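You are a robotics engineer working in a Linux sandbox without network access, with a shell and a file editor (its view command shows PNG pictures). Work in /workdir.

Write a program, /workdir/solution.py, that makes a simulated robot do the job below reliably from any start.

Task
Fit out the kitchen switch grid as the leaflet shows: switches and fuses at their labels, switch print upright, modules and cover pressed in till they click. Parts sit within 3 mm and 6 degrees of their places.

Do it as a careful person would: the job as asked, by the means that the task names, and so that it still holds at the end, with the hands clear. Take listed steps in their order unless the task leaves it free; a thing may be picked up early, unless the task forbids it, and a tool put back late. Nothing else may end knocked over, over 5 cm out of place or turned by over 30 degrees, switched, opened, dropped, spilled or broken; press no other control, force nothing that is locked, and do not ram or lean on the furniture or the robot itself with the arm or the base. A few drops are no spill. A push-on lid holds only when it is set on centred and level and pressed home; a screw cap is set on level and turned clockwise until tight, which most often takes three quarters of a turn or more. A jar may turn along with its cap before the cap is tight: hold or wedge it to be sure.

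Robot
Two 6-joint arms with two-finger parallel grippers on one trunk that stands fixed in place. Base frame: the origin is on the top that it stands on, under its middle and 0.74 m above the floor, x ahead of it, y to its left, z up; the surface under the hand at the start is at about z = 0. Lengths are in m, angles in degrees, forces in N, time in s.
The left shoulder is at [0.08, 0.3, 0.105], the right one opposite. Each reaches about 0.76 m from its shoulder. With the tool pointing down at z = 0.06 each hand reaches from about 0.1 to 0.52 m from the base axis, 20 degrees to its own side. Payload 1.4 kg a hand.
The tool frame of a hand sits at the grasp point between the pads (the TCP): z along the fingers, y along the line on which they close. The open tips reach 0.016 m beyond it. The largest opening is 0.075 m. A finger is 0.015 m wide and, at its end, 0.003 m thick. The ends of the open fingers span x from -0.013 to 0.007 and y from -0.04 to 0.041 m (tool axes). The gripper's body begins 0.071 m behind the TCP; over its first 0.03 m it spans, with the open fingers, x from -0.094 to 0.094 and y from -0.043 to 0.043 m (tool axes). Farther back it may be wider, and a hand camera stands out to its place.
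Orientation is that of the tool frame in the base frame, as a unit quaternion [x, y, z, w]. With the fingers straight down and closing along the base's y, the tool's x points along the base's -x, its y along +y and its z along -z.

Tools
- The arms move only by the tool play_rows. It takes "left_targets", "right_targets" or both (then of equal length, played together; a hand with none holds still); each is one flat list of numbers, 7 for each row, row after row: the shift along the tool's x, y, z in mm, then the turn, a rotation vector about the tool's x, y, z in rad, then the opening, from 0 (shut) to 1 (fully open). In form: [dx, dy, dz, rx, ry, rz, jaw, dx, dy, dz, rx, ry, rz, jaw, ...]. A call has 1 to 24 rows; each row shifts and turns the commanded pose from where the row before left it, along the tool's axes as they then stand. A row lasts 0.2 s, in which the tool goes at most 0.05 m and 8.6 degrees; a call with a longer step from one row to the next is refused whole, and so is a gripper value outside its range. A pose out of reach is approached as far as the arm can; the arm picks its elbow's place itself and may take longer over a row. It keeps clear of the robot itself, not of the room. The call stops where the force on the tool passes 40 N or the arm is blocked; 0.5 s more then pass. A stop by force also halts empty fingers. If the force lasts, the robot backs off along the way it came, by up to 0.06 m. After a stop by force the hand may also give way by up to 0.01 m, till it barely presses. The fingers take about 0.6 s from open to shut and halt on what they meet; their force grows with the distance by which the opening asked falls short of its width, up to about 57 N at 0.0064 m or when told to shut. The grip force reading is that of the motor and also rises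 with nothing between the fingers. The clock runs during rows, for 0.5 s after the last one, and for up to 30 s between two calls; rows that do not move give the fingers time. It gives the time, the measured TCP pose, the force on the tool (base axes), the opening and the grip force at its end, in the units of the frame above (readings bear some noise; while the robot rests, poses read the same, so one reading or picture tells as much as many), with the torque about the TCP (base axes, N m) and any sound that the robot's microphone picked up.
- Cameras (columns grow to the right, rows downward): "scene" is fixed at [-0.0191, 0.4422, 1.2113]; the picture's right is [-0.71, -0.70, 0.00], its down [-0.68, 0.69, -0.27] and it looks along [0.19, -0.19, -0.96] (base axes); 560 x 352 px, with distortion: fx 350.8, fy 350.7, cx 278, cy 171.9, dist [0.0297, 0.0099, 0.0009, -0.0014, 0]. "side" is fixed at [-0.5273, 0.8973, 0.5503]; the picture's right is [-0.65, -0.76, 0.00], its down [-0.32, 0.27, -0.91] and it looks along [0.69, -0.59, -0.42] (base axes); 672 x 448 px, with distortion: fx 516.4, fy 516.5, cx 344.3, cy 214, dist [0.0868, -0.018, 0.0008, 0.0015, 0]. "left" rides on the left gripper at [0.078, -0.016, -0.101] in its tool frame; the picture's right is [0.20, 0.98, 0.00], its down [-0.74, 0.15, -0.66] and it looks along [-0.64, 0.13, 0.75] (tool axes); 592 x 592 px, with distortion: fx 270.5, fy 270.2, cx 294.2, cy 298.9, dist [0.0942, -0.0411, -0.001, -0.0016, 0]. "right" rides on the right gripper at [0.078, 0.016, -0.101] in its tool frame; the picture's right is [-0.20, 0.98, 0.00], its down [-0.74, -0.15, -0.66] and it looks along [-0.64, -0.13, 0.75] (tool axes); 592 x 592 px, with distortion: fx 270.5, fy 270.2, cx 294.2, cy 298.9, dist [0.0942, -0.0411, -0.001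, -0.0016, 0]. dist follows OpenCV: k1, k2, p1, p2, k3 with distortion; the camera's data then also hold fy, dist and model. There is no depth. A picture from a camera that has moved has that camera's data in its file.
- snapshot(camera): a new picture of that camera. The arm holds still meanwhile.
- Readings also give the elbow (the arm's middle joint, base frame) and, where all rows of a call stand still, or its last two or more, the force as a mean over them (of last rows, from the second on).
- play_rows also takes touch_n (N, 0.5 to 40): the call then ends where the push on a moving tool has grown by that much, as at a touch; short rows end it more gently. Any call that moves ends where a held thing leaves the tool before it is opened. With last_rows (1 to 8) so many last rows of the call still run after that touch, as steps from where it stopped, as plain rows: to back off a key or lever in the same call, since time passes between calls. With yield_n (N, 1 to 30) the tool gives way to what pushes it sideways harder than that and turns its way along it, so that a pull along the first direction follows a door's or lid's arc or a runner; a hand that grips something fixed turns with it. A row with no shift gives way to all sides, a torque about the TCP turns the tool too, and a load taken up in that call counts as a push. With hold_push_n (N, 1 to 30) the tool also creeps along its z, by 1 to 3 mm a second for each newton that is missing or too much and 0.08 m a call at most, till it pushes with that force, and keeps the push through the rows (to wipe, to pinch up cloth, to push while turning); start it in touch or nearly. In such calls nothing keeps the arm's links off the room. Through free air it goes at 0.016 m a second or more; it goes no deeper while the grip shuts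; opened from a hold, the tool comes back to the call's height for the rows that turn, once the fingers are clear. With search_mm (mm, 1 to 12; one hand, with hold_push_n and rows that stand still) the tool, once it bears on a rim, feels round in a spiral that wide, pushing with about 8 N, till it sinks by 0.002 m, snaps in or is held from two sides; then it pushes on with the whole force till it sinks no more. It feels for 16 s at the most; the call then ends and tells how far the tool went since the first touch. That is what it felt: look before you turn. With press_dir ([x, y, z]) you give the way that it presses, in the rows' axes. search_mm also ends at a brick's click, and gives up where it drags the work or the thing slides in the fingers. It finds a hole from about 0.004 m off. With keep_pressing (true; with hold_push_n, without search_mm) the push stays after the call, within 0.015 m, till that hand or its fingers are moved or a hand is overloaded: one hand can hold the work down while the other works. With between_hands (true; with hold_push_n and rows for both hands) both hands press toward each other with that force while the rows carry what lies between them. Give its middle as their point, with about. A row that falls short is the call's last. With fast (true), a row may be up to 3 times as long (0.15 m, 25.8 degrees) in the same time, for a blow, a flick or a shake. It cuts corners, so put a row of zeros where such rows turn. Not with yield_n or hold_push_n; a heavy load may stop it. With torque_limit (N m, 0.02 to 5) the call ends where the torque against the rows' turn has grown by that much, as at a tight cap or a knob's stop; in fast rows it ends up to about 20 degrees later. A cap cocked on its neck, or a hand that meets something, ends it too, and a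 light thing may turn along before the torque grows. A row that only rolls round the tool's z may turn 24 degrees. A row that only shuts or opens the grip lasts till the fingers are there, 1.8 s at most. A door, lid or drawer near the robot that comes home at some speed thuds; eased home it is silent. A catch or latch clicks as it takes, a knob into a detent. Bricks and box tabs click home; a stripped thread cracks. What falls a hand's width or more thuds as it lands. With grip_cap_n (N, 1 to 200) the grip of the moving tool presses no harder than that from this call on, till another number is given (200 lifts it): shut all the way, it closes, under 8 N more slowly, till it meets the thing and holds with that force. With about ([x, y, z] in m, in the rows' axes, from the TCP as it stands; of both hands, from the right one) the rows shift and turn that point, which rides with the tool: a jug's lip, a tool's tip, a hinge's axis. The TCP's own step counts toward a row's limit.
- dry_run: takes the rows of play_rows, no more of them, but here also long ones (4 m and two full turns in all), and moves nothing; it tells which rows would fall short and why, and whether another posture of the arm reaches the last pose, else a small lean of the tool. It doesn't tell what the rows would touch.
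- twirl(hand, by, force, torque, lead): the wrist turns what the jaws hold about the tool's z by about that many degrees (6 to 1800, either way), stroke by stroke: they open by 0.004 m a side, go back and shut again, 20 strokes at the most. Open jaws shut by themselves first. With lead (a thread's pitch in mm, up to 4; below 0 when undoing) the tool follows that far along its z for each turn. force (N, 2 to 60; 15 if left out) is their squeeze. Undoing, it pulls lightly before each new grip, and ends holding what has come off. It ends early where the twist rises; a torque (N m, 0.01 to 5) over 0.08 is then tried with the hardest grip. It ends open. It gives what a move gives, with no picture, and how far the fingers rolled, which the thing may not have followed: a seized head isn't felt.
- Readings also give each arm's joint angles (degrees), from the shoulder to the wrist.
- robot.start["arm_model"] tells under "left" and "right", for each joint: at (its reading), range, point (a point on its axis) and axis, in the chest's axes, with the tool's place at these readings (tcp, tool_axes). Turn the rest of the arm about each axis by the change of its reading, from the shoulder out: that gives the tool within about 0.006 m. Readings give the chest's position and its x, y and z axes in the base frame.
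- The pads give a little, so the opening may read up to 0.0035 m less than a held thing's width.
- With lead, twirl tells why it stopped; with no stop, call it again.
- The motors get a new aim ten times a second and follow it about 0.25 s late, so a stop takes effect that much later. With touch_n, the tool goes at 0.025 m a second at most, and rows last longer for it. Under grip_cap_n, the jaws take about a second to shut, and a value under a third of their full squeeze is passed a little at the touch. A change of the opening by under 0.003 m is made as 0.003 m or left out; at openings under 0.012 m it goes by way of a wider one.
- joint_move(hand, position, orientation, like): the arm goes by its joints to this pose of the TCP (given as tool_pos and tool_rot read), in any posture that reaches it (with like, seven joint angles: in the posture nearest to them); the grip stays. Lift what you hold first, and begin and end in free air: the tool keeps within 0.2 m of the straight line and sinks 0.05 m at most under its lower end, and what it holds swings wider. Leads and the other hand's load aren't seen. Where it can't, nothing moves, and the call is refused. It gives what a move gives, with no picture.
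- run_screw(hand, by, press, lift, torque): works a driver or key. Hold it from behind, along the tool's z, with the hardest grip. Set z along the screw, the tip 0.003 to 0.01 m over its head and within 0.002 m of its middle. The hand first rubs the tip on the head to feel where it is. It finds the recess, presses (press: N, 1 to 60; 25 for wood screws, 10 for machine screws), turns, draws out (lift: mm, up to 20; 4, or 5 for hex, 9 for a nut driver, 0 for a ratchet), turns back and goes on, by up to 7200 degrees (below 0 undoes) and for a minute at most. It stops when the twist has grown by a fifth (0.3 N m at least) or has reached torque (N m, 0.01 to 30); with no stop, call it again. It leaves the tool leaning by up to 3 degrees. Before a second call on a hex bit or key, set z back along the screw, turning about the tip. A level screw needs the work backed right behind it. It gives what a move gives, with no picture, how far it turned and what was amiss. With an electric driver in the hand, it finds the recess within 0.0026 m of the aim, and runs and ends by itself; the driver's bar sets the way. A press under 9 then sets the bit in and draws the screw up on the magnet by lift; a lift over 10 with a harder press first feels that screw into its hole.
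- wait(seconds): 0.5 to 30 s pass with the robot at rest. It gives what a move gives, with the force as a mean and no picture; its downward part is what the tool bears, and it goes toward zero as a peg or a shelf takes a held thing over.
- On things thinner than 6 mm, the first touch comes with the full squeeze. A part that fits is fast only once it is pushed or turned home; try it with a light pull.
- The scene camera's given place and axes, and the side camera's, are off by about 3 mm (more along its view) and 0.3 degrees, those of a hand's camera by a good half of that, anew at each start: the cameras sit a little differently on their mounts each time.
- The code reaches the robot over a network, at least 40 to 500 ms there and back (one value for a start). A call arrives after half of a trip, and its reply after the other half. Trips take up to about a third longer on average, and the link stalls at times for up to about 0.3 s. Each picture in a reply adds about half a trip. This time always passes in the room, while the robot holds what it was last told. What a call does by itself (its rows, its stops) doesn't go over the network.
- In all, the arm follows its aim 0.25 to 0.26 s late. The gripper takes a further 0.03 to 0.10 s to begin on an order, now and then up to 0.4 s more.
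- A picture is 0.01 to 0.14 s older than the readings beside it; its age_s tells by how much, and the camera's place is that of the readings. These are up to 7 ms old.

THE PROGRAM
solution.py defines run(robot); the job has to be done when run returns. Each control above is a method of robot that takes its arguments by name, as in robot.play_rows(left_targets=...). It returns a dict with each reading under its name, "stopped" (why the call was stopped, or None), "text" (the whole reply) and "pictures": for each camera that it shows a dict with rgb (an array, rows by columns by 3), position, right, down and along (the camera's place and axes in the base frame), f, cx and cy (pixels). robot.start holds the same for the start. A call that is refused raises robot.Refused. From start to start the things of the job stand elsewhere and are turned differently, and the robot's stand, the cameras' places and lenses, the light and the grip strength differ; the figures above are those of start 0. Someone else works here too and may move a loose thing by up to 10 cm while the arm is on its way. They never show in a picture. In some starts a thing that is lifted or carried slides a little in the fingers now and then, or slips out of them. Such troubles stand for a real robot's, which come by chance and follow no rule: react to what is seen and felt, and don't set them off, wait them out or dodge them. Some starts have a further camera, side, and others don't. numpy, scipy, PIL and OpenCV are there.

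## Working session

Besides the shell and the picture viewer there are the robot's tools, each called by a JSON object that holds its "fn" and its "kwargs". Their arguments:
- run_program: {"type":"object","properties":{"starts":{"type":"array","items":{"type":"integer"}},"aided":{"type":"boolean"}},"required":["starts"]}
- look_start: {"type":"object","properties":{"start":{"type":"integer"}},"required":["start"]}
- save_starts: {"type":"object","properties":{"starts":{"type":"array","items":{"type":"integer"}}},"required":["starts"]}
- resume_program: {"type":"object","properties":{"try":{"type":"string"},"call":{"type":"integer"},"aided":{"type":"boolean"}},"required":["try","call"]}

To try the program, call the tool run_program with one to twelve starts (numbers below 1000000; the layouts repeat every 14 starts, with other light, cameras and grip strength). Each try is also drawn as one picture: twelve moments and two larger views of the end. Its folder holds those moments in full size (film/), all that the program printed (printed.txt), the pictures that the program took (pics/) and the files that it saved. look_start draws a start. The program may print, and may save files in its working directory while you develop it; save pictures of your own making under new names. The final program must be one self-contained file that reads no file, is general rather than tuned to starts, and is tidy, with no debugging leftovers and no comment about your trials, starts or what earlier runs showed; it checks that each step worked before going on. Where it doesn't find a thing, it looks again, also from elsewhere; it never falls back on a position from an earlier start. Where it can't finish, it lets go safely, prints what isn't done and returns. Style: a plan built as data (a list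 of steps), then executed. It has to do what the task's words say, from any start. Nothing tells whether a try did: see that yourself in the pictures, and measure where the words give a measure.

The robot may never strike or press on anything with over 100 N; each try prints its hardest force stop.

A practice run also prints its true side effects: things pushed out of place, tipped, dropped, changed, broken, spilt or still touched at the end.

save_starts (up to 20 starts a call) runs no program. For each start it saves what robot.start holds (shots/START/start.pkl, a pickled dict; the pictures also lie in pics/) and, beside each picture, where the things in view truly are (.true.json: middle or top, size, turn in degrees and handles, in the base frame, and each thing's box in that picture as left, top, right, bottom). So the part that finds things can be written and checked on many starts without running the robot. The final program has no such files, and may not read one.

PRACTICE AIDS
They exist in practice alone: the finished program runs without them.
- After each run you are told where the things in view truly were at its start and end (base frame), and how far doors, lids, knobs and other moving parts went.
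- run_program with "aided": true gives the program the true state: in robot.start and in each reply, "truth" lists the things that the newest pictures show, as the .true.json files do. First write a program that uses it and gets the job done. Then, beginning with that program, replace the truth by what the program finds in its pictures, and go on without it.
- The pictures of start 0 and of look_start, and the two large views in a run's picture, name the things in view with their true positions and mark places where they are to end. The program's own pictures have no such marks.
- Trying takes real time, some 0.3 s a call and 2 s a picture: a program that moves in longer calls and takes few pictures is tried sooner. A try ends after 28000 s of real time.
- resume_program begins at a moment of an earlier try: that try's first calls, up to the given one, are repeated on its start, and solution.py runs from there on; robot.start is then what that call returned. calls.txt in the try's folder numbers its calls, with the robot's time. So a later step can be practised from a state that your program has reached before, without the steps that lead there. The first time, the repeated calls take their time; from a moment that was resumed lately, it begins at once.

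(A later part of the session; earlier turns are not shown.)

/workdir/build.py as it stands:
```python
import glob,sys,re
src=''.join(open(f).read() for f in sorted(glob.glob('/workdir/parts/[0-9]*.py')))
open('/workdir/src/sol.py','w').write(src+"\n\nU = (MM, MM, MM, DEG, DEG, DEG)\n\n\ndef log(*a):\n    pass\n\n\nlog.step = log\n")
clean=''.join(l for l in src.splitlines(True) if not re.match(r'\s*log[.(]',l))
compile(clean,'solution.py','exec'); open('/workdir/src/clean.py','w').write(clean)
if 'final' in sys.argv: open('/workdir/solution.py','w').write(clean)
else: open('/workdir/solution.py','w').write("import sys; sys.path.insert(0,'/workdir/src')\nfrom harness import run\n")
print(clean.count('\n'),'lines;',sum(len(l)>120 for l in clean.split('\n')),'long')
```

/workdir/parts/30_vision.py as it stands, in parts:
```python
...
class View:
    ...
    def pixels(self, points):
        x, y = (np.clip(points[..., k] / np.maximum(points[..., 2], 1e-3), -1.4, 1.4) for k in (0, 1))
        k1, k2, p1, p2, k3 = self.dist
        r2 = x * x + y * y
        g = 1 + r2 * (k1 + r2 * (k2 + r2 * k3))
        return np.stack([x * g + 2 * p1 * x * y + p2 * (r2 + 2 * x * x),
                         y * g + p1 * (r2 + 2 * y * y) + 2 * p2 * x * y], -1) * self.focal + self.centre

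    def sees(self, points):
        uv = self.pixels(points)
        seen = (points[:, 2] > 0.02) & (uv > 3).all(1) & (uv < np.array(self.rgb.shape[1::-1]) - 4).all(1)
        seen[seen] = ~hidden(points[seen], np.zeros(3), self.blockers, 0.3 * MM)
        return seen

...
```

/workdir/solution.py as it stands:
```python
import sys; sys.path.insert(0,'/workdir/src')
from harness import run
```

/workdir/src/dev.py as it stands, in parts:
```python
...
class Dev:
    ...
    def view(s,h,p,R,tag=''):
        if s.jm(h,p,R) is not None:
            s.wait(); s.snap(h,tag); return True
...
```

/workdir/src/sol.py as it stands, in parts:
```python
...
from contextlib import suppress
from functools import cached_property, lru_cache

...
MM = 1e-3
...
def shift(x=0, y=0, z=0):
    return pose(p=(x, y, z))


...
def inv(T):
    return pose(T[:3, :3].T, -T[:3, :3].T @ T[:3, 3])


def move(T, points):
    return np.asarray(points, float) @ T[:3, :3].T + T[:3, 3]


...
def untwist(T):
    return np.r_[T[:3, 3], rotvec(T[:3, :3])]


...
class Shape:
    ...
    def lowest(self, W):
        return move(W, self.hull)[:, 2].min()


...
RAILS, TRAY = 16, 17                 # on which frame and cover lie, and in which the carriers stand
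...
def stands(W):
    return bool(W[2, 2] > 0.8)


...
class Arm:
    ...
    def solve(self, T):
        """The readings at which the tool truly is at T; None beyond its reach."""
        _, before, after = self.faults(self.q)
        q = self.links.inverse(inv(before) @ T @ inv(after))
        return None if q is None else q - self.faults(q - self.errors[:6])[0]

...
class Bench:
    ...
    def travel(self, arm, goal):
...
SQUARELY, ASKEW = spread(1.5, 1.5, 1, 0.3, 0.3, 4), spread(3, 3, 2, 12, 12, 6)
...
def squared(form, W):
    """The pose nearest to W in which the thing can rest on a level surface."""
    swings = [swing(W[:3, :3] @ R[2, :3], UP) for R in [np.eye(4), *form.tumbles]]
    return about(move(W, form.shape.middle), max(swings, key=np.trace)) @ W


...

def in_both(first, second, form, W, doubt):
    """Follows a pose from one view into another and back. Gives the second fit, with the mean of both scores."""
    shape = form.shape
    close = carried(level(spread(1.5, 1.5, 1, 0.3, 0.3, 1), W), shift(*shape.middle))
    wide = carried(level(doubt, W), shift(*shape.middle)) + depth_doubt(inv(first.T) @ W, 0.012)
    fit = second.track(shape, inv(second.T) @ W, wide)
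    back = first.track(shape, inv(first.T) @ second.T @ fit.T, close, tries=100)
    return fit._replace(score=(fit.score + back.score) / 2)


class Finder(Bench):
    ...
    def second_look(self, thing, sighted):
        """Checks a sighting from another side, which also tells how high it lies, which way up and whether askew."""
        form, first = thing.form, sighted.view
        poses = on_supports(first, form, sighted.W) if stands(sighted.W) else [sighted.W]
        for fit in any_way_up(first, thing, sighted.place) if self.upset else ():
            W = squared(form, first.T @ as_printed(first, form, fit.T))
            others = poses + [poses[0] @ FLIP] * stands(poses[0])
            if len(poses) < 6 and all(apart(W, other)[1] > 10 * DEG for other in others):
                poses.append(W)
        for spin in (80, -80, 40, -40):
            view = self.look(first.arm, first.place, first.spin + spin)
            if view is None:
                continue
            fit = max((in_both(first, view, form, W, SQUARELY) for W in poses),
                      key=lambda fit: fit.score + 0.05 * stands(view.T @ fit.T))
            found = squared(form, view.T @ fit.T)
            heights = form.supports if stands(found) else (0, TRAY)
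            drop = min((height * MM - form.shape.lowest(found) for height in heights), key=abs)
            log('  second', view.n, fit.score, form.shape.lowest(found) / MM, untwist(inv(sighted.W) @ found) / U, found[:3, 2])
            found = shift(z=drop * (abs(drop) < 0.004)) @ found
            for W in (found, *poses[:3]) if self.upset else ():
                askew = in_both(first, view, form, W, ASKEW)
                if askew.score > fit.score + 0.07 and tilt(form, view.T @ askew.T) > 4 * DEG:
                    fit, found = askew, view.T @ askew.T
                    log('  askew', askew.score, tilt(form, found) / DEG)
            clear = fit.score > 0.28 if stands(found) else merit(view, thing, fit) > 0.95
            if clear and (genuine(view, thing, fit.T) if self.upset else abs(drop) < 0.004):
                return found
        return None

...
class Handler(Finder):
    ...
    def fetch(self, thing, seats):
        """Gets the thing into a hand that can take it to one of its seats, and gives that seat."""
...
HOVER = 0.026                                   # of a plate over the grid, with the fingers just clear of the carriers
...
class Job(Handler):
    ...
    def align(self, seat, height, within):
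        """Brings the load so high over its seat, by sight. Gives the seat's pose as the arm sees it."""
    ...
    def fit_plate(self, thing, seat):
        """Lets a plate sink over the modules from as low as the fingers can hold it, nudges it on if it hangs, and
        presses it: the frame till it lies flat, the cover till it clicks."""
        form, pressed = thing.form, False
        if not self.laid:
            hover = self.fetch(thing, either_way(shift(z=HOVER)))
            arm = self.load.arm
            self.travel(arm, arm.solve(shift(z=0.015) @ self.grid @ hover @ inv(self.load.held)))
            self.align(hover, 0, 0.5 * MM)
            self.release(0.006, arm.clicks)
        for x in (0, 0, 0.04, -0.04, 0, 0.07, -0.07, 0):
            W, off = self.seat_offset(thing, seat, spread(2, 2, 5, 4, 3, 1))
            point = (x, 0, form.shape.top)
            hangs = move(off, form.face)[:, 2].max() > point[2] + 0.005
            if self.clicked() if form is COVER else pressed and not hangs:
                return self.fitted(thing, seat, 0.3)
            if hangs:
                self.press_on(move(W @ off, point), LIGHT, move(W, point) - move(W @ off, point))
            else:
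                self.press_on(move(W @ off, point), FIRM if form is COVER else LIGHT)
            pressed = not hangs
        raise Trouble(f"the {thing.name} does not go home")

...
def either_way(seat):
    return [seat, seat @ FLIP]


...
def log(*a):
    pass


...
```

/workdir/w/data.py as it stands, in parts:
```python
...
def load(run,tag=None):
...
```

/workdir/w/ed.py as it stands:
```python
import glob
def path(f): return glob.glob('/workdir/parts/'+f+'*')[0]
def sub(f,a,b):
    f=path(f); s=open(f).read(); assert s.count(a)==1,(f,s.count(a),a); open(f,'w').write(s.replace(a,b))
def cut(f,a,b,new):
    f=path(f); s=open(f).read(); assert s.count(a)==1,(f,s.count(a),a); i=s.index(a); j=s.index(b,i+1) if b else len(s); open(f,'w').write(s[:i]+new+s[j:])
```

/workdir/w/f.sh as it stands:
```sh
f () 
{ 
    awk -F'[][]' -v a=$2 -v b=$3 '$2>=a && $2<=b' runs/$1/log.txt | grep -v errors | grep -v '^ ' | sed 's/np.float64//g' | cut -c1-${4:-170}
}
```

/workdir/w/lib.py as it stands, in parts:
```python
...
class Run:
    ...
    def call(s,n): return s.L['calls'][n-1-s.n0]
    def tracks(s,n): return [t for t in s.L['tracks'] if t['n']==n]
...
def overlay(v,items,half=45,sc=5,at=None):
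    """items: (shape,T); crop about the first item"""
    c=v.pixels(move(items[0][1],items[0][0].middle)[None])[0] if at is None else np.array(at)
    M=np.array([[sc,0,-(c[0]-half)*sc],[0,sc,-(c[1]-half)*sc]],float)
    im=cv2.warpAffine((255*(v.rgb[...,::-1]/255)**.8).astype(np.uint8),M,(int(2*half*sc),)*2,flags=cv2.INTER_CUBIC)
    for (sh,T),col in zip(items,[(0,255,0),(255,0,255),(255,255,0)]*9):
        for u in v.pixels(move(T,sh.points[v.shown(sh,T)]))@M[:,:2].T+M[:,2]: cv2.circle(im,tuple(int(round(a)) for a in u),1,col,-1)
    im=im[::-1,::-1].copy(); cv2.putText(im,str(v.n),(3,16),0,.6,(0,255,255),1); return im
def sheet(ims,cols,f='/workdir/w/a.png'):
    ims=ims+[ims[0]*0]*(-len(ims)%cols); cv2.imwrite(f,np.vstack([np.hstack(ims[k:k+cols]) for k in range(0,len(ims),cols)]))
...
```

View /workdir/w/a.png

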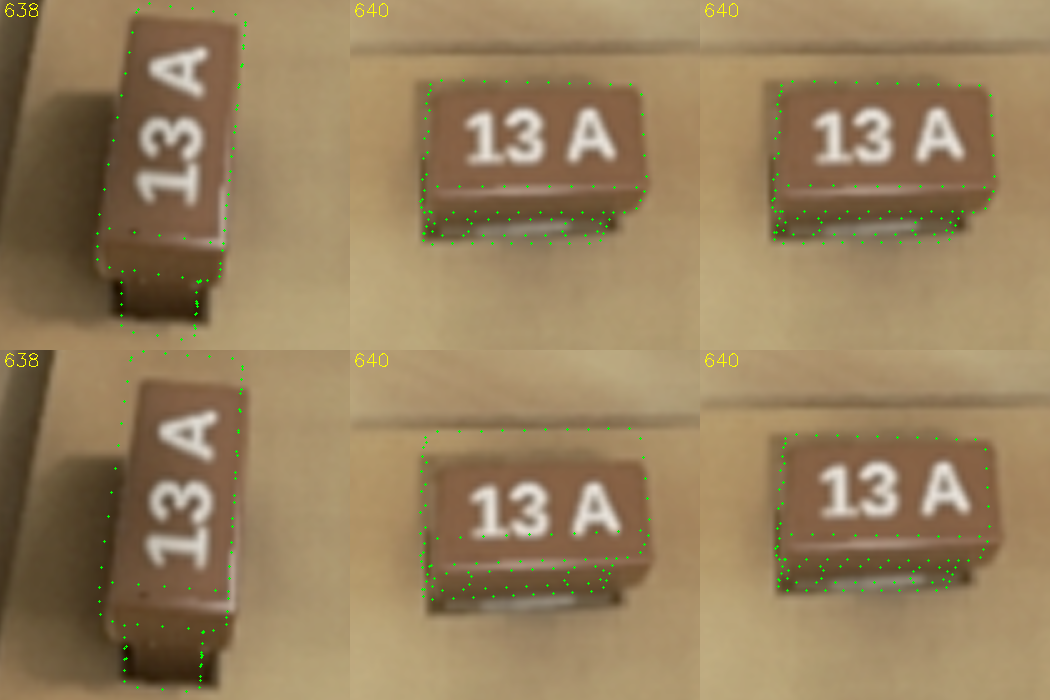

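```bash
cd /workdir/w && cat > e5.py <<'EOF'
from ed import *
sub('65','''def in_both(first''','''def hover(form, W):
    """By how much the thing at W is above the nearest of the heights at which it may rest so."""
    heights = form.supports if stands(W) else (0, TRAY)
    return min((form.shape.lowest(squared(form, W)) - height * MM for height in heights), key=abs)


def likelihood(view, form, fit):
    """A fit's score, with some credit for a pose that is upright or rests on a support."""
    W = view.T @ fit.T
    return fit.score + 0.05 * stands(W) + 0.06 * (abs(hover(form, W)) < 0.004)


def in_both(first''')
cut('65','''            fit = max((in_both(first, view, form, W, SQUARELY) for W in poses),''','''            for W in (found, *poses[:3])''','''            fit = max((in_both(first, view, form, W, SQUARELY) for W in poses), key=partial(likelihood, view, form))
            found, height = squared(form, view.T @ fit.T), hover(form, view.T @ fit.T)
            log('  second', view.n, fit.score, form.shape.lowest(found) / MM, untwist(inv(sighted.W) @ found) / U, found[:3, 2])
            found = shift(z=-height * (abs(height) < 0.004)) @ found
''')
sub('65','else abs(drop) < 0.004)','else abs(height) < 0.004)')
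sub('10','cached_property, lru_cache','cached_property, lru_cache, partial')
sub('80','''            hover = self.fetch(thing, either_way(shift(z=HOVER)))
            arm = self.load.arm
            self.travel(arm, arm.solve(shift(z=0.015) @ self.grid @ hover @ inv(self.load.held)))
            self.align(hover, 0, 0.5 * MM)
''','''            over = self.fetch(thing, either_way(shift(z=HOVER)))
            arm = self.load.arm
            self.travel(arm, arm.solve(shift(z=0.015) @ self.grid @ over @ inv(self.load.held)))
            self.align(over, 0, 0.5 * MM)
''')
EOF
python e5.py; cd ..; python build.py; . w/f.sh; f 036_start122 906 1330 | grep -v -E "press|drift|miss|measure grid|sighted|^\[[0-9]*\]     "; f 036_start123 1000 1256 | grep -v -E "press|drift|miss|measure grid|sighted|^\[[0-9]*\]     "
```

```text
2066 lines; 0 long
[906] PRACTICE DROP 17 5 [154.41 -79.52 122.56] in grid frame [ 381.28 -114.27   77.76]
[906] TROUBLE dropped for practice
[908] === step 18 t 1917.5 real 3517 MB 440 fit the washer's 13 A fuse carrier
[913]   second 913 0.3931 6.7196 [ 0.9   1.07 -2.29 -0.   -0.    0.6 ] [0. 0. 1.]
[913] 13 A fuse carrier [ 0.18 -0.06  0.01] -160.5897 ('left', (0.27591806242452865), 0) [0. 0. 1.]
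[916]   measure part 916 0.25 [-4.01  2.14  0.19  0.02  0.07  3.06] ('at', array([182.14, -59.38,   8.15]), (-157.6))
[916] pick 0.0046 3.0386
[926] opening 0.0106 [1.5 2.  9.9] [ 0.12  0.    1.06 -0.    0.06  0.  ]
[926] TROUBLE the jaws did not close on the 13 A fuse carrier
[928] === step 17 t 1950.4 real 3574 MB 440 fit the fridge's 5 A fuse carrier
[933]   second 933 0.3318 6.2959 [-0.83 29.23 13.23 84.84  6.09 -6.65] [-0. -0.  1.]
[935] 5 A fuse carrier [ 0.14 -0.08  0.01] -170.5474 ('left', (0.40937170940620105), 0) [-0. -0.  1.]
[938]   measure part 938 0.3 [-0.42  0.24 -0.33  0.    0.05  1.08] ('at', array([138.49, -83.4 ,   7.72]), (-169.5))
[938] pick 0.0077 1.6471
[943] opening 0.0099 [ 0.8 -2.2  5.8] [-0.2  -0.   -1.57  0.   -0.09  0.  ]
[943] TROUBLE the jaws did not close on the 5 A fuse carrier
[945] === step 18 t 2010.3 real 3732 MB 449 fit the washer's 13 A fuse carrier
[950]   second 950 0.3947 8.8523 [-0.51  0.98 -0.08 -0.   -0.   -1.45] [-0. -0.  1.]
[952] 13 A fuse carrier [ 0.18 -0.06  0.01] -160.1872 ('left', (1.0860877132891775), 0) [-0. -0.  1.]
[956]   measure part 956 0.3 [ 0.16  1.63 -0.02 -0.02 -0.06  2.05] ('at', array([178.68, -58.3 ,   8.  ]), (-158.1))
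[956] pick 0.0066 2.4066
[966] opening 0.0089 [-1.  -0.2  9.3] [ 0.09 -0.    0.28  0.    0.    0.  ]
[966] TROUBLE the jaws did not close on the 13 A fuse carrier
[968] === step 17 t 2050.7 real 3798 MB 449 fit the fridge's 5 A fuse carrier
[973]   second 973 0.3893 13.7029 [ 0.58 21.12 16.32 85.    0.1  -0.1 ] [0. 0. 1.]
[973] 5 A fuse carrier [ 0.14 -0.09  0.01] -164.7355 ('left', (3.4470663161761337), 0) [0. 0. 1.]
[976]   measure part 976 0.28 [ 0.25  0.49  0.43  0.03 -0.01 -1.29] ('at', array([140.12, -86.93,  14.05]), (-166.0))
[976] pick 0.0074 2.2417
[980] opening 0.0089 [1.3 1.2 6. ] [-0.13  0.    1.06 -0.    0.03 -0.  ]
[980] TROUBLE the jaws did not close on the 5 A fuse carrier
[982] === step 18 t 2079.4 real 3846 MB 449 fit the washer's 13 A fuse carrier
[1040] TROUBLE the 13 A fuse carrier is not to be seen
[1042] === step 17 t 2335.2 real 4344 MB 461 fit the fridge's 5 A fuse carrier
[1154] TROUBLE the 5 A fuse carrier is not to be seen
[1157] === step 18 t 2818.2 real 5176 MB 536 fit the washer's 13 A fuse carrier
[1163]   second 1163 0.3138 -32.303 [-13.17  -2.46 -32.51  -0.    -0.    67.94] [ 0. -0.  1.]
[1163] 13 A fuse carrier [ 0.19 -0.04 -0.03] -73.4602 None [ 0. -0.  1.]
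[1163] TROUBLE there is no way to bring the 13 A fuse carrier within reach
[1165] === step 17 t 2841.8 real 5214 MB 536 fit the fridge's 5 A fuse carrier
[1183]   second 1183 0.438 10.7095 [ -3.13 -21.05  23.9  -84.96   2.91  -3.17] [ 0.26 -0.96  0.09]
[1183]   askew 0.5331 15.1046
[1183] 5 A fuse carrier [ 0.13 -0.07  0.02] -166.9358 None [ 0.23 -0.91  0.34]
[1221] relay 3.2497 ('right', -40, 0.016, array([0.2 , 0.06, 0.  ]), array([0., 0., 1.]))
[1230]   measure part 1230 0.7 [ 0.04 -0.92 -1.28  5.18  1.31  4.73] ('at', array([132.66, -65.38,  21.61]), (-166.3))
[1230] pick 0.005 7.1429
[1232]   measure part 1232 0.7 [-0.75  2.11  0.5   5.87  1.24  0.52] ('at', array([133.38, -66.02,  20.88]), (-167.2))
[1232] pick 0.0022 6.6565
[1234]   measure part 1234 0.71 [-0.69  2.61  0.57  5.1   1.45 -0.4 ] ('at', array([134.24, -67.16,  19.65]), (-168.6))
[1234] pick 0.0013 5.6584
[1238] opening 0.0155 [-1.6 -0.6  0.7] [ 0.21 -0.   -0.36  0.   -0.11 -0.  ]
[1239] gauge 0.67 [-0.21  0.17  0.68  0.2   0.01 -0.04] 0.0155
[1241] gauge 0.77 [-0.86 -0.13  0.89  0.22 -2.73 -0.06] 0.0152
[1247] set down [-0.04  1.4  -0.32  0.3  -0.18  0.1 ] [ 0.4 -1.1  4.8]
[1257]   second 1257 0.6006 1.1763 [-1.22 -0.46  0.45 -0.    0.   -1.39] [ 0. -0.  1.]
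[1257] 5 A fuse carrier [0.2  0.06 0.  ] 44.077 ('left', (0.5000358045211231), 0) [ 0. -0.  1.]
[1262]   measure part 1262 0.76 [ 2.93 -1.4   0.2  -0.02 -0.14  0.64] ('at', array([199.31,  62.74,   0.18]), (44.7))
[1262] pick 0.0023 0.8769
[1266] opening 0.03 [-0.3  1.   2.4] [ 0.14 -0.   -0.28  0.   -0.    0.  ]
[1267] gauge 0.72 [-0.06  0.04  0.12 -0.01 -0.23 -0.06] 0.03
[1292] lies 0.72 [ 0.02 -0.21  0.08  0.58  0.28 -0.05]
[1292] === step 18 t 3106.1 real 5647 MB 538 fit the washer's 13 A fuse carrier
[1299]   second 1299 0.3958 10.9508 [  0.92  14.71   2.67  -0.    -0.   -10.22] [0. 0. 1.]
[1299] 13 A fuse carrier [ 0.18 -0.06  0.01] -160.6046 ('left', (3.3016335051256096), 0) [0. 0. 1.]
[1302]   measure part 1302 0.33 [-1.16  0.34  0.22 -0.04 -0.04 -3.54] ('at', array([183.44, -60.01,   8.2 ]), (-164.2))
[1302] pick 0.0026 3.5525
[1307] opening 0.0089 [-0.9  1.4  4.6] [-0.07 -0.   -1.31  0.   -0.1   0.  ]
[1307] TROUBLE the jaws did not close on the 13 A fuse carrier
[1309] === step 18 t 3141.7 real 5699 MB 538 fit the washer's 13 A fuse carrier
[1315]   second 1315 0.5518 17.6996 [-0.56  1.54 -0.05  0.   -0.02 -0.  ] [-0.27  0.96  0.09]
[1315] 13 A fuse carrier [ 0.19 -0.08  0.03] -164.5554 None [-0.27  0.96  0.09]
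[1326] relay 4.3115 ('left', -40, 0.016, array([0.16, 0.04, 0.  ]), array([0., 0., 1.]))
[1040] TROUBLE the 13 A fuse carrier is not to be seen
[1043] === step 18 t 2161.5 real 4022 MB 507 fit the washer's 13 A fuse carrier
[1095] TROUBLE the 13 A fuse carrier is not to be seen
[1097] === step 18 t 2354.7 real 4355 MB 507 fit the washer's 13 A fuse carrier
[1142] TROUBLE the 13 A fuse carrier is not to be seen
[1144] === step 18 t 2512.9 real 4618 MB 520 fit the washer's 13 A fuse carrier
[1157]   second 1157 0.2165 -0.0 [  0.34  -4.99 -15.36   0.     0.     0.  ] [ 0. -0.  1.]
[1160]   second 1160 0.3207 -6.1043 [  1.47  -6.4  -21.46   0.    -0.     0.23] [ 0. -0.  1.]
[1160]   askew 0.4186 16.7478
[1160] 13 A fuse carrier [ 0.23 -0.16 -0.04] -173.5536 None [-0.28 -0.05  0.96]
[1160] TROUBLE there is no way to bring the 13 A fuse carrier within reach
[1162] === step 18 t 2574.4 real 4713 MB 544 fit the washer's 13 A fuse carrier
[1170]   second 1170 0.2362 8.0 [ 0.48 -1.75 -5.63  0.    0.    0.  ] [ 0. -0.  1.]
[1173]   second 1173 0.3614 -9.693 [  1.05  -5.45 -23.33   0.     0.    -0.8 ] [-0.  0.  1.]
[1176] 13 A fuse carrier [ 0.23 -0.17 -0.01] -174.4031 ('left', (5.496170124981228), -20) [-0.  0.  1.]
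[1180]   measure part 1180 0.34 [-1.6  -1.65  0.46  0.    0.06  0.4 ] ('at', array([ 231.21, -171.56,   -9.41]), (-174.0))
[1180] pick 0.0069 0.8945
[1188] opening 0.0 [ 1.  -0.1  4. ] [-0.52  0.    1.9  -0.   -0.3  -0.  ]
[1188] TROUBLE the jaws did not close on the 13 A fuse carrier
[1190] === step 18 t 2639.9 real 4804 MB 547 fit the washer's 13 A fuse carrier
[1244]   second 1244 0.3241 -10.0482 [  2.1  -10.75 -34.15   0.    -0.    -0.93] [0. 0. 1.]
[1247]   second 1247 0.4479 -24.176 [  0.67 -14.   -48.28   0.    -0.     0.16] [0. 0. 1.]
[1249]   second 1249 0.4108 -11.3527 [ -5.47 -10.22 -35.46   0.     0.     0.08] [-0. -0.  1.]
[1249] 13 A fuse carrier [ 0.34  0.24 -0.01] -179.4073 ('left', (4.494098850127415e-05), 0) [-0. -0.  1.]
[1252]   measure part 1252 0.23 [ 3.31 -5.14 -1.46 -0.05 -0.02  0.1 ] 
[1252] TROUBLE the 13 A fuse carrier is no longer where it was
[1256] end t 2870.4 real 5188 cpu 904
```

```bash
cd /workdir/w && cat > t16.py <<'EOF'
from lib import *
def crop(r,n,place,half=75,sc=2.2):
    v=r.view(n); 
    if not r.tracks(n): return np.zeros((int(2*half*sc),)*2+(3,),np.uint8)
    return overlay(v,[],half,sc,at=v.pixels(move(inv(v.T),place)[None])[0])
if __name__=='__main__':
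  ims=[]
  r=Run(36,122); ns=[n for n in r.F if 906<n<985 and r.call(n)[1]['camera']!='scene']; print(ns)
  ims+=[crop(r,n,(0.16,-0.08,0.02)) for n in ns[:8]]
  r=Run(36,123); ns=[n for n in r.F if 915<n<1030 and r.call(n)[1]['camera']!='scene' and r.tracks(n)]; print(ns)
  ns=[n for n in ns if r.view(n).sees(move(inv(r.view(n).T),[(0.17,-0.11,0.02)])).all()]; print(ns)
  ims+=[crop(r,n,(0.17,-0.11,0.02)) for n in ns[:8]]
  sheet(ims,4)
EOF
python t16.py; . f.sh; cd ..; f 036_start123 955 1030 | cut -c1-150 | tail -40
```

```text
[976, 973, 971, 956, 950, 948, 938, 933, 931, 916, 913, 911]
[990, 983, 981, 972, 969, 961, 955, 953, 940, 933, 928, 923, 920]
[955, 953, 940, 933, 928, 923, 920]
[955]   second 955 0.5485 0.8365 [ 0.38  0.66 -0.24  0.    0.    0.07] [-0.  0.  1.]
[955] 13 A fuse carrier [0.16 0.   0.  ] 133.945 ('left', (0.5000449409884986), 0) [-0.  0.  1.]
[961]   measure part 961 0.66 [-1.59 -2.67 -0.21 -0.07 -0.02 -0.43] ('at', array([164.37,   1.98,  -0.17]), (133.5))
[961] pick 0.0062 0.4887
[968] opening 0.03 [ 0.6  0.2 -0.3] [ 1.13 -0.   -0.31  0.    0.06 -0.  ]
[969] gauge 0.63 [-0.1   0.11 -0.24 -0.03  0.03  0.03] 0.03
[972] drift 0.0
[972]   measure grid 972 0.51 [-0.21 -0.03 -0.36  0.05 -0.18  0.04] 
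[972] miss [ 2.1  -1.21 19.86 -0.66 -0.41 -0.03]
[981] drift 0.2
[981]   measure grid 981 0.49 [-0.17  0.06 -0.18 -0.03 -0.11  0.01] 
[981] miss [ 0.17  0.67 -1.22  0.25 -0.06  0.14]
[983] drift 0.2
[983]   measure grid 983 0.5 [ 0.03 -0.04  0.26 -0.07 -0.08 -0.  ] 
[983] miss [-0.05  0.12 -0.09 -0.18  0.07  0.24]
[984]     [-0.14  0.19  8.69  0.35 -0.05 -0.11] [0.3 1.2 0.9] 12
[985]     [ 0.06  0.04  0.84  0.41 -0.06 -0.35] [ 0.3 -1.6  2.1] 12
[986]     press 10 [224.37 293.53  75.14] [-0.4  0.5  9.4] 0
[987]     [-0.26 -0.21 -0.46  0.15 -0.15 -0.19] [-0.2  1.5 -1.4] 0
[990]   measure grid 990 0.49 [-0.21 -0.31  0.09 -0.06 -0.09 -0.  ] 
[990] lies 0.64 [-0.07 -0.25  0.06  0.62 -0.14 -0.04]
[990] === step 18 t 1969.3 real 3675 MB 453 fit the washer's 13 A fuse carrier
[990]   sighted 955 13 A fuse carrier [161.31   1.23  14.53] 0 0.558 True
[990]   sighted 955 13 A fuse carrier [161.33   1.25  14.52] 0 0.559 True
[990]   sighted 953 13 A fuse carrier [162.     1.18  16.86] 0 0.5576 True
[990]   sighted 925 13 A fuse carrier [226.53 -51.47   8.04] 81 0.5487 True
[1000]   sighted 1000 13 A fuse carrier [ 160.01 -102.07   33.68] 85 0.549 True
[1019]   sighted 1019 13 A fuse carrier [338.47 268.83  24.56] 0 0.4753 False
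```

```bash
cd /workdir && ls && cat cfg.json && wc -l parts/* && cat build.py && cat parts/65*
```

```text
build.py
cfg.json
parts
pics
runs
shots
solution.py
src
start0
w
{"p_drop":0.33}
   113 parts/10_geometry.py
   205 parts/20_shapes.py
   229 parts/30_vision.py
   195 parts/40_things.py
   243 parts/50_arm.py
   230 parts/60_eyes.py
   335 parts/65_finder.py
   295 parts/70_job.py
   239 parts/80_plan.py
  2084 total
import glob,sys,re
src=''.join(open(f).read() for f in sorted(glob.glob('/workdir/parts/[0-9]*.py')))
open('/workdir/src/sol.py','w').write(src+"\n\nU = (MM, MM, MM, DEG, DEG, DEG)\n\n\ndef log(*a):\n    pass\n\n\nlog.step = log\n")
clean=''.join(l for l in src.splitlines(True) if not re.match(r'\s*log[.(]',l))
compile(clean,'solution.py','exec'); open('/workdir/src/clean.py','w').write(clean)
if 'final' in sys.argv: open('/workdir/solution.py','w').write(clean)
else: open('/workdir/solution.py','w').write("import sys; sys.path.insert(0,'/workdir/src')\nfrom harness import run\n")
print(clean.count('\n'),'lines;',sum(len(l)>120 for l in clean.split('\n')),'long')
# ---------------------------------------------------------------- finding the loose things

ON_BENCH = spread(3, 3, 1.2, 0.15, 0.15, 6)
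CELL = 0.004                                    # of the map of the bench
WORKING_AREA = 0.57                             # to either side of the grid
SQUARELY, ASKEW = spread(1.5, 1.5, 1, 0.3, 0.3, 4), spread(3, 3, 2, 12, 12, 6)

Sighting = namedtuple("Sighting", "view W place sure")


def print_contrast(view, T):
    """How strongly a line of print shows on the raised half of the rocker of a switch at T."""
    lines = rocker(np.linspace(-6, 6, 25), (1, 1.5, 5, 6, 7, 8, 11.5, 12))
    light = view.tones_at(move(T, lines))[:, 0].reshape(8, -1)
    ink = light[2:6] - light[[0, 1, 6, 7]].mean(0)
    return abs(ink.mean()) + ink.std()


def as_printed(view, form, T):
    """Of a standing switch's two poses that look alike but for the print, the one that the print tells."""
    if form is SWITCH and stands(view.T @ T):
        return max((T, T @ FLIP), key=lambda T: print_contrast(view, T))
    return T


def darker_half(tones):
    """The typical tone of a surface, without its print and glints."""
    return np.median(tones[np.argsort(tones[:, 0])[:len(tones) // 2 + 1]], 0)


def shade(view, shape, T):
    """Black, grey or white: how the lit side of the shape at T compares with the wood round it."""
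    inside, around = view.outline(shape, T, -1) > 0, view.image[view.outline(shape, T, 14) > view.outline(shape, T, 2)]
    wood = np.r_[view.tones(around)[view.likeness(around, "wood") > 0.3, 0], 0]
    contrast = np.percentile(view.tones(view.image[inside])[:, 0], 80) - np.percentile(wood, 70)
    return "black" if contrast < -0.42 else "grey" if contrast < 0.17 else "white"


def genuine(view, thing, T):
    """Whether what was fitted at T has the thing's own marks: its colour, and a pocket or print on its top."""
    form = thing.form
    face, covered = move(T, form.face), view.outline(form.shape, T, -1) > 0
    seen = view.sees(face)
    if seen.mean() < 0.6 or not covered.any():
        return False
    outline = view.stands_out(form.shape, T, hue(thing))
    if form is CARRIER:
        redness = darker_half(view.tones(view.image[covered]))[1]
        return thing.colour == ("red" if redness > 0.4 else "brown" if redness > 0.03 else "black")
    if not stands(view.T @ T):
        return outline > 0.55 and (hue(thing) != "plain" or shade(view, form.shape, T) == thing.colour)
    brightness = darker_half(view.tones_at(face[seen]))[0]
    pocket, rim = (np.median(view.tones_at(move(T, points))[:, 0]) for points in (POCKET, HOLDER.face))
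    hollow = pocket - rim < -0.55
    if form is SWITCH:
        ink = print_contrast(view, T)
        dark = hue(thing) != "plain" or (ink - brightness > 0.95) == (thing.colour == "black")
        return outline > 0.5 and not hollow and ink > 0.14 and dark
    if form is HOLDER:
        return outline > 0.1 and hollow and brightness > -0.4
    return outline > 0.35 and (brightness < -0.25) == (thing.colour == "black")


def merit(view, thing, fit):
    """How well its edges and its outline alone back that a thing is there: it is sure from 1 on."""
    return (fit.score + 0.3 * view.stands_out(thing.form.shape, fit.T, hue(thing))) / max(0.55, thing.form.sure + 0.25)


def squared(form, W):
    """The pose nearest to W in which the thing can rest on a level surface."""
    swings = [swing(W[:3, :3] @ R[2, :3], UP) for R in [np.eye(4), *form.tumbles]]
    return about(move(W, form.shape.middle), max(swings, key=np.trace)) @ W


def depth_doubt(T, sigma):
    """The covariance of a pose T in a camera's frame whose distance alone is in doubt."""
    ray = np.r_[inv(T)[:3, 3] / np.linalg.norm(T[:3, 3]), 0, 0, 0] * sigma
    return np.outer(ray, ray)


def on_supports(view, form, W):
    """An upright pose, moved along the line of sight to its top to each of the heights at which the thing may stand."""
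    ray = move(W, (0, 0, form.shape.top)) - view.T[:3, 3]
    return [shift(*ray * (height * MM - W[2, 3]) / ray[2]) @ W for height in form.supports]


def fits_from(view, form, guesses, depth=0):
    """The fits from these rough poses, the best first; depth is the doubt about their distance."""
    fits, small = [], bool(form.tumbles)
    for W in guesses:
        T = as_printed(view, form, inv(view.T) @ W)
        doubt = level(ON_BENCH + spread(0, 0, 2, 1, 1, 0), view.T @ T) + depth_doubt(T, depth)
        fits.append(view.refine(form.shape, T, T, doubt) if small else view.track(form.shape, T, doubt, tries=100))
    return sorted(fits, key=lambda fit: -fit.score)


def any_way_up(view, thing, place):
    """Fits of the thing at a place, however it may have come to lie, the best first."""
    shape = thing.form.shape
    rests = [shift(z=z * MM) @ resting(shape, R) for z in (0, TRAY) for R in [np.eye(4), *thing.form.tumbles]]
    guesses = [find.W for find in match(view, thing, place, rests, 3) if find.colour > 0.1]
    return fits_from(view, thing.form, guesses, 0.008)


def sighting(view, thing, fit, sure):
    """The sighting that a fit makes, if that is the thing."""
    T = as_printed(view, thing.form, fit.T)
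    if genuine(view, thing, T):
        W = squared(thing.form, view.T @ T)
        log('  sighted', view.n, thing.name, move(W, thing.form.shape.middle) / MM, round(np.arccos(W[2, 2].clip(-1, 1)) / DEG), fit.score, sure)
        yield Sighting(view, W, move(W, thing.form.shape.middle), sure)


def tilt(form, W):
    """By how much the thing at W is off the nearest of the ways to rest on a level surface."""
    return apart(W, squared(form, W))[1]


def hover(form, W):
    """By how much the thing at W is above the nearest of the heights at which it may rest so."""
    heights = form.supports if stands(W) else (0, TRAY)
    return min((form.shape.lowest(squared(form, W)) - height * MM for height in heights), key=abs)


def likelihood(view, form, fit):
    """A fit's score, with some credit for a pose that is upright or rests on a support."""
    W = view.T @ fit.T
    return fit.score + 0.05 * stands(W) + 0.06 * (abs(hover(form, W)) < 0.004)


def in_both(first, second, form, W, doubt):
    """Follows a pose from one view into another and back. Gives the second fit, with the mean of both scores."""
    shape = form.shape
    close = carried(level(spread(1.5, 1.5, 1, 0.3, 0.3, 1), W), shift(*shape.middle))
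    wide = carried(level(doubt, W), shift(*shape.middle)) + depth_doubt(inv(first.T) @ W, 0.012)
    fit = second.track(shape, inv(second.T) @ W, wide)
    back = first.track(shape, inv(first.T) @ second.T @ fit.T, close, tries=100)
    return fit._replace(score=(fit.score + back.score) / 2)


class Finder(Bench):
    """Keeps the views that the hands have had of the bench, and finds things in them."""

    def __init__(self, robot):
        super().__init__(robot)
        self.views = []
        self.upset = False      # whether things may have fallen over
        self.losses = {}        # where each kind of thing has left a hand
        self.leads = defaultdict(list)    # where it was found or put since one was last taken up
        self.misses = Counter()
        self.xs, self.ys = (c + np.arange(-round(h / CELL), round(h / CELL) + 1) * CELL
                            for c, h in zip(BENCH.mean(0), np.ptp(BENCH, axis=0) / 2))
        self.clutter = np.full((len(self.ys), len(self.xs)), np.nan)

    def look(self, arm, place, spin=0):
        view = super().look(arm, place, spin)
        if view is not None:
            view.arm, view.place, view.spin, view.spent, view.sightings = arm, place, spin, [], {}
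            self.survey(view, again=bool(self.views) and self.views[-1].place is place)
            self.views.append(view)
        return view

    def inspect(self, place, spin=0):
        """A view of the place from the arm that suits it best."""
        arm = min(self.arms, key=lambda arm: self.viewpoint(arm, place)[0] - 2 * (arm.busy + arm.calibrated))
        if self.viewpoint(arm, place)[1] is None:
            return None
        self.calibrate(arm)
        return self.look(arm, place, spin) or self.look(arm, place)

    def survey(self, view, again):
        """Notes in the map where this view shows anything but wood, and the last too if it is of the same place."""
        sharp = cv2.dilate(np.linalg.norm(view.field(None, 1), axis=2), np.ones((5, 5))) > 0.75    # unlike a shadow
        layer = np.float32(sharp | (view.likeness(view.image, "wood") < 0.02))
        foreign, seen = view.plan(np.r_[BENCH.mean(0), 0], np.ptp(BENCH, axis=0) / 2, CELL, layer)
        seen = cv2.erode(np.uint8(seen & self.cells(view.place, 0.17)), np.ones((5, 5))) > 0
        self.clutter[seen] = np.fmin(foreign[seen], self.clutter[seen] if again else 1)

    def cells(self, place, size):
        """The cells of the map within a square round the place."""
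        return np.outer(np.abs(self.ys - place[1]) < size, np.abs(self.xs - place[0]) < size)

    def bare(self, place, size):
        """Whether only wood has been seen round the place; None while some of it has not been seen."""
        cells = self.cells(place, size)
        if cv2.blur(np.nan_to_num(self.clutter) * cells, (9, 9)).max() > 0.25:
            return False
        return None if np.isnan(self.clutter[cells]).mean() > 0.15 else True

    def crowding(self, points):
        """How many of the points may be in touch with something that stands on the bench."""
        x, y, z = points.T
        taken = self.clutter[np.searchsorted(self.ys[:-1], y), np.searchsorted(self.xs[:-1], x)]
        return np.nan_to_num(taken, nan=0.2) @ np.clip((0.048 - z) / 0.01, 0, 1)

    def on_grid(self, place, margin=0):
        return (np.abs(move(inv(self.grid), place)[:2]) - margin < (0.1, 0.07)).all()

    def on_bench(self, place):
        """Whether the place is in the working area round the grid, and neither on the grid nor on the robot."""
        feet = any((np.abs(place - arm.links.base - (-0.01, 0, 0))[:2] < (0.042, 0.1)).all() for arm in self.arms)
        return bool(abs(place[1] - self.grid[1, 3]) < WORKING_AREA and np.linalg.norm(place[:2]) > 0.05
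                    and not feet and not self.on_grid(place))

    def hints(self, view, thing, near=None):
        """Places where the thing's colour shows: the clearest first, or those near a point."""
        found = [(score, place) for score, place in spots(view, thing) if self.on_bench(place)]
        if near is None:
            return [place for _, place in found]
        found = [(distance_across(place, near) - 0.1 * score, place) for score, place in found]
        return [place for distance, place in sorted(found, key=lambda spot: spot[0]) if distance < 0.25]

    def upright_guesses(self, view, thing):
        """For each place that may hold such a thing upright, the rough poses that it may have there."""
        form = thing.form
        if thing.rating:
            for P in prints(view, thing.rating, np.r_[view.place[:2], 0.034], 0.25):
                if not self.on_grid(P[:3, 3]):
                    yield on_supports(view, form, P @ shift(z=-form.shape.top))
        else:
            rests = [shift(z=height * MM) for height in form.supports]
            aimed_at = [np.r_[view.place[:2], form.supports[0] * MM + form.shape.top]] * self.on_bench(view.place)
            for place in self.hints(view, thing, view.place)[:10] + aimed_at:
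                yield [find.W for find in match(view, thing, place, rests, 3) if find.colour > 0.15]

    def standing(self, view, thing):
        for guesses in self.upright_guesses(view, thing):
            for fit in fits_from(view, thing.form, guesses)[:1]:
                if fit.score > min(thing.form.sure, 0.36):
                    yield from sighting(view, thing, fit, fit.score > thing.form.sure)

    def fallen(self, view, thing):
        for place in self.hints(view, thing, view.place)[:5]:
            for fit in any_way_up(view, thing, place)[:1]:
                if merit(view, thing, fit) > 0.85:
                    yield from sighting(view, thing, fit, merit(view, thing, fit) > 1)

    def sightings(self, thing):
        """Those of such things that may still be there: upright ones first, and new and central ones."""
        for method, views in ((self.standing, self.views), (self.fallen, self.views[-3:] if self.upset else [])):
            for view in views[::-1]:
                key = thing.name, method.__name__
                if key not in view.sightings:
                    view.T = view.arm.tool(view.q) @ view.arm.camera
                    found = method(view, thing)
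                    view.sightings[key] = sorted(found, key=lambda each: distance_across(each.place, view.place))
                for each in view.sightings[key]:
                    if all(distance_across(each.place, place) > 0.02 for place in view.spent):
                        yield each

    def forget(self, place):
        for view in self.views:
            view.spent.append(place)

    def scene_hints(self, thing):
        for arm in self.arms:
            if arm.busy and self.upset:
                self.park(arm)
        yield from self.hints(self.scene(), thing)[:4 + 2 * self.misses[thing.name]]

    def places_to_look(self, thing):
        """Where it was lost, what the fixed camera hints at and the whole bench; doubtful sightings in between."""
        sweep = [np.array([x, self.grid[1, 3] + y, 0.02]) for y in (-0.18, 0.18, -0.36, 0.36, 0, -0.52, 0.52)
                 for x in (0.14, 0.38)]
        sweep.sort(key=lambda place: max([0] + [k for k, view in enumerate(self.views)
                                                if distance_across(view.place, place) < 0.1]))
        places, visited = itertools.chain(self.losses.get(thing.name, ()), self.scene_hints(thing), sweep), []
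        while True:
            options = itertools.chain((each.place for each in self.sightings(thing)), places)
            visited.append(next((place for place in options
                                 if all(distance_across(place, other) > 0.03 for other in visited)), None))
            if visited[-1] is None:
                return
            yield visited[-1]

    def second_look(self, thing, sighted):
        """Checks a sighting from another side, which also tells how high it lies, which way up and whether askew."""
        form, first = thing.form, sighted.view
        poses = on_supports(first, form, sighted.W) if stands(sighted.W) else [sighted.W]
        for fit in any_way_up(first, thing, sighted.place) if self.upset else ():
            W = squared(form, first.T @ as_printed(first, form, fit.T))
            others = poses + [poses[0] @ FLIP] * stands(poses[0])
            if len(poses) < 6 and all(apart(W, other)[1] > 10 * DEG for other in others):
                poses.append(W)
        for spin in (80, -80, 40, -40):
            view = self.look(first.arm, first.place, first.spin + spin)
            if view is None:
                continue
            fit = max((in_both(first, view, form, W, SQUARELY) for W in poses), key=partial(likelihood, view, form))
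            found, height = squared(form, view.T @ fit.T), hover(form, view.T @ fit.T)
            log('  second', view.n, fit.score, form.shape.lowest(found) / MM, untwist(inv(sighted.W) @ found) / U, found[:3, 2])
            found = shift(z=-height * (abs(height) < 0.004)) @ found
            for W in (found, *poses[:3]) if self.upset else ():
                askew = in_both(first, view, form, W, ASKEW)
                if askew.score > fit.score + 0.07 and tilt(form, view.T @ askew.T) > 4 * DEG:
                    fit, found = askew, view.T @ askew.T
                    log('  askew', askew.score, tilt(form, found) / DEG)
            clear = fit.score > 0.28 if stands(found) else merit(view, thing, fit) > 0.95
            if clear and (genuine(view, thing, fit.T) if self.upset else abs(height) < 0.004):
                return found
        return None

    def confirm(self, thing, sighted):
        """The pose of a thing that was sighted in the middle of the newest view; None if it does not hold."""
        if self.upset or thing.form is CARRIER:
            return self.second_look(thing, sighted)
        return self.measure(sighted.view.arm, sighted.view, thing.form.shape, sighted.W, ON_BENCH, good=0.2)

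    def find(self, thing):
        """The thing's pose in a new view from close by. Where taking it has failed twice, others are sought first."""
        places, leads = self.places_to_look(thing), self.leads[thing.name]
        spin = (0, 40, -40, 80, -80)[self.misses[thing.name] % 5]
        refuted = [leads.pop()] if len(leads) > 1 and distance_across(*leads[-2:]) < 0.02 else []
        fresh = self.inspect(leads[-1], spin) if leads and not refuted else None
        for _ in range(45):
            best = next((each for each in self.sightings(thing)
                         if each.sure and all(distance_across(each.place, place) > 0.02 for place in refuted)), None)
            if best is None:
                place = next(places, None)
                if place is None:
                    break
                fresh = self.inspect(place, spin)
            elif best.view is fresh and distance_across(best.place, fresh.place) < 0.04:
                W = self.confirm(thing, best)
                if W is not None:
                    leads.append(move(W, thing.form.shape.middle))
                    return W
                refuted.append(best.place)
            else:
                self.forget(best.place)
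                fresh = self.inspect(best.place, spin)
        self.misses[thing.name] += 1
        raise Trouble(f"the {thing.name} is not to be seen")
```

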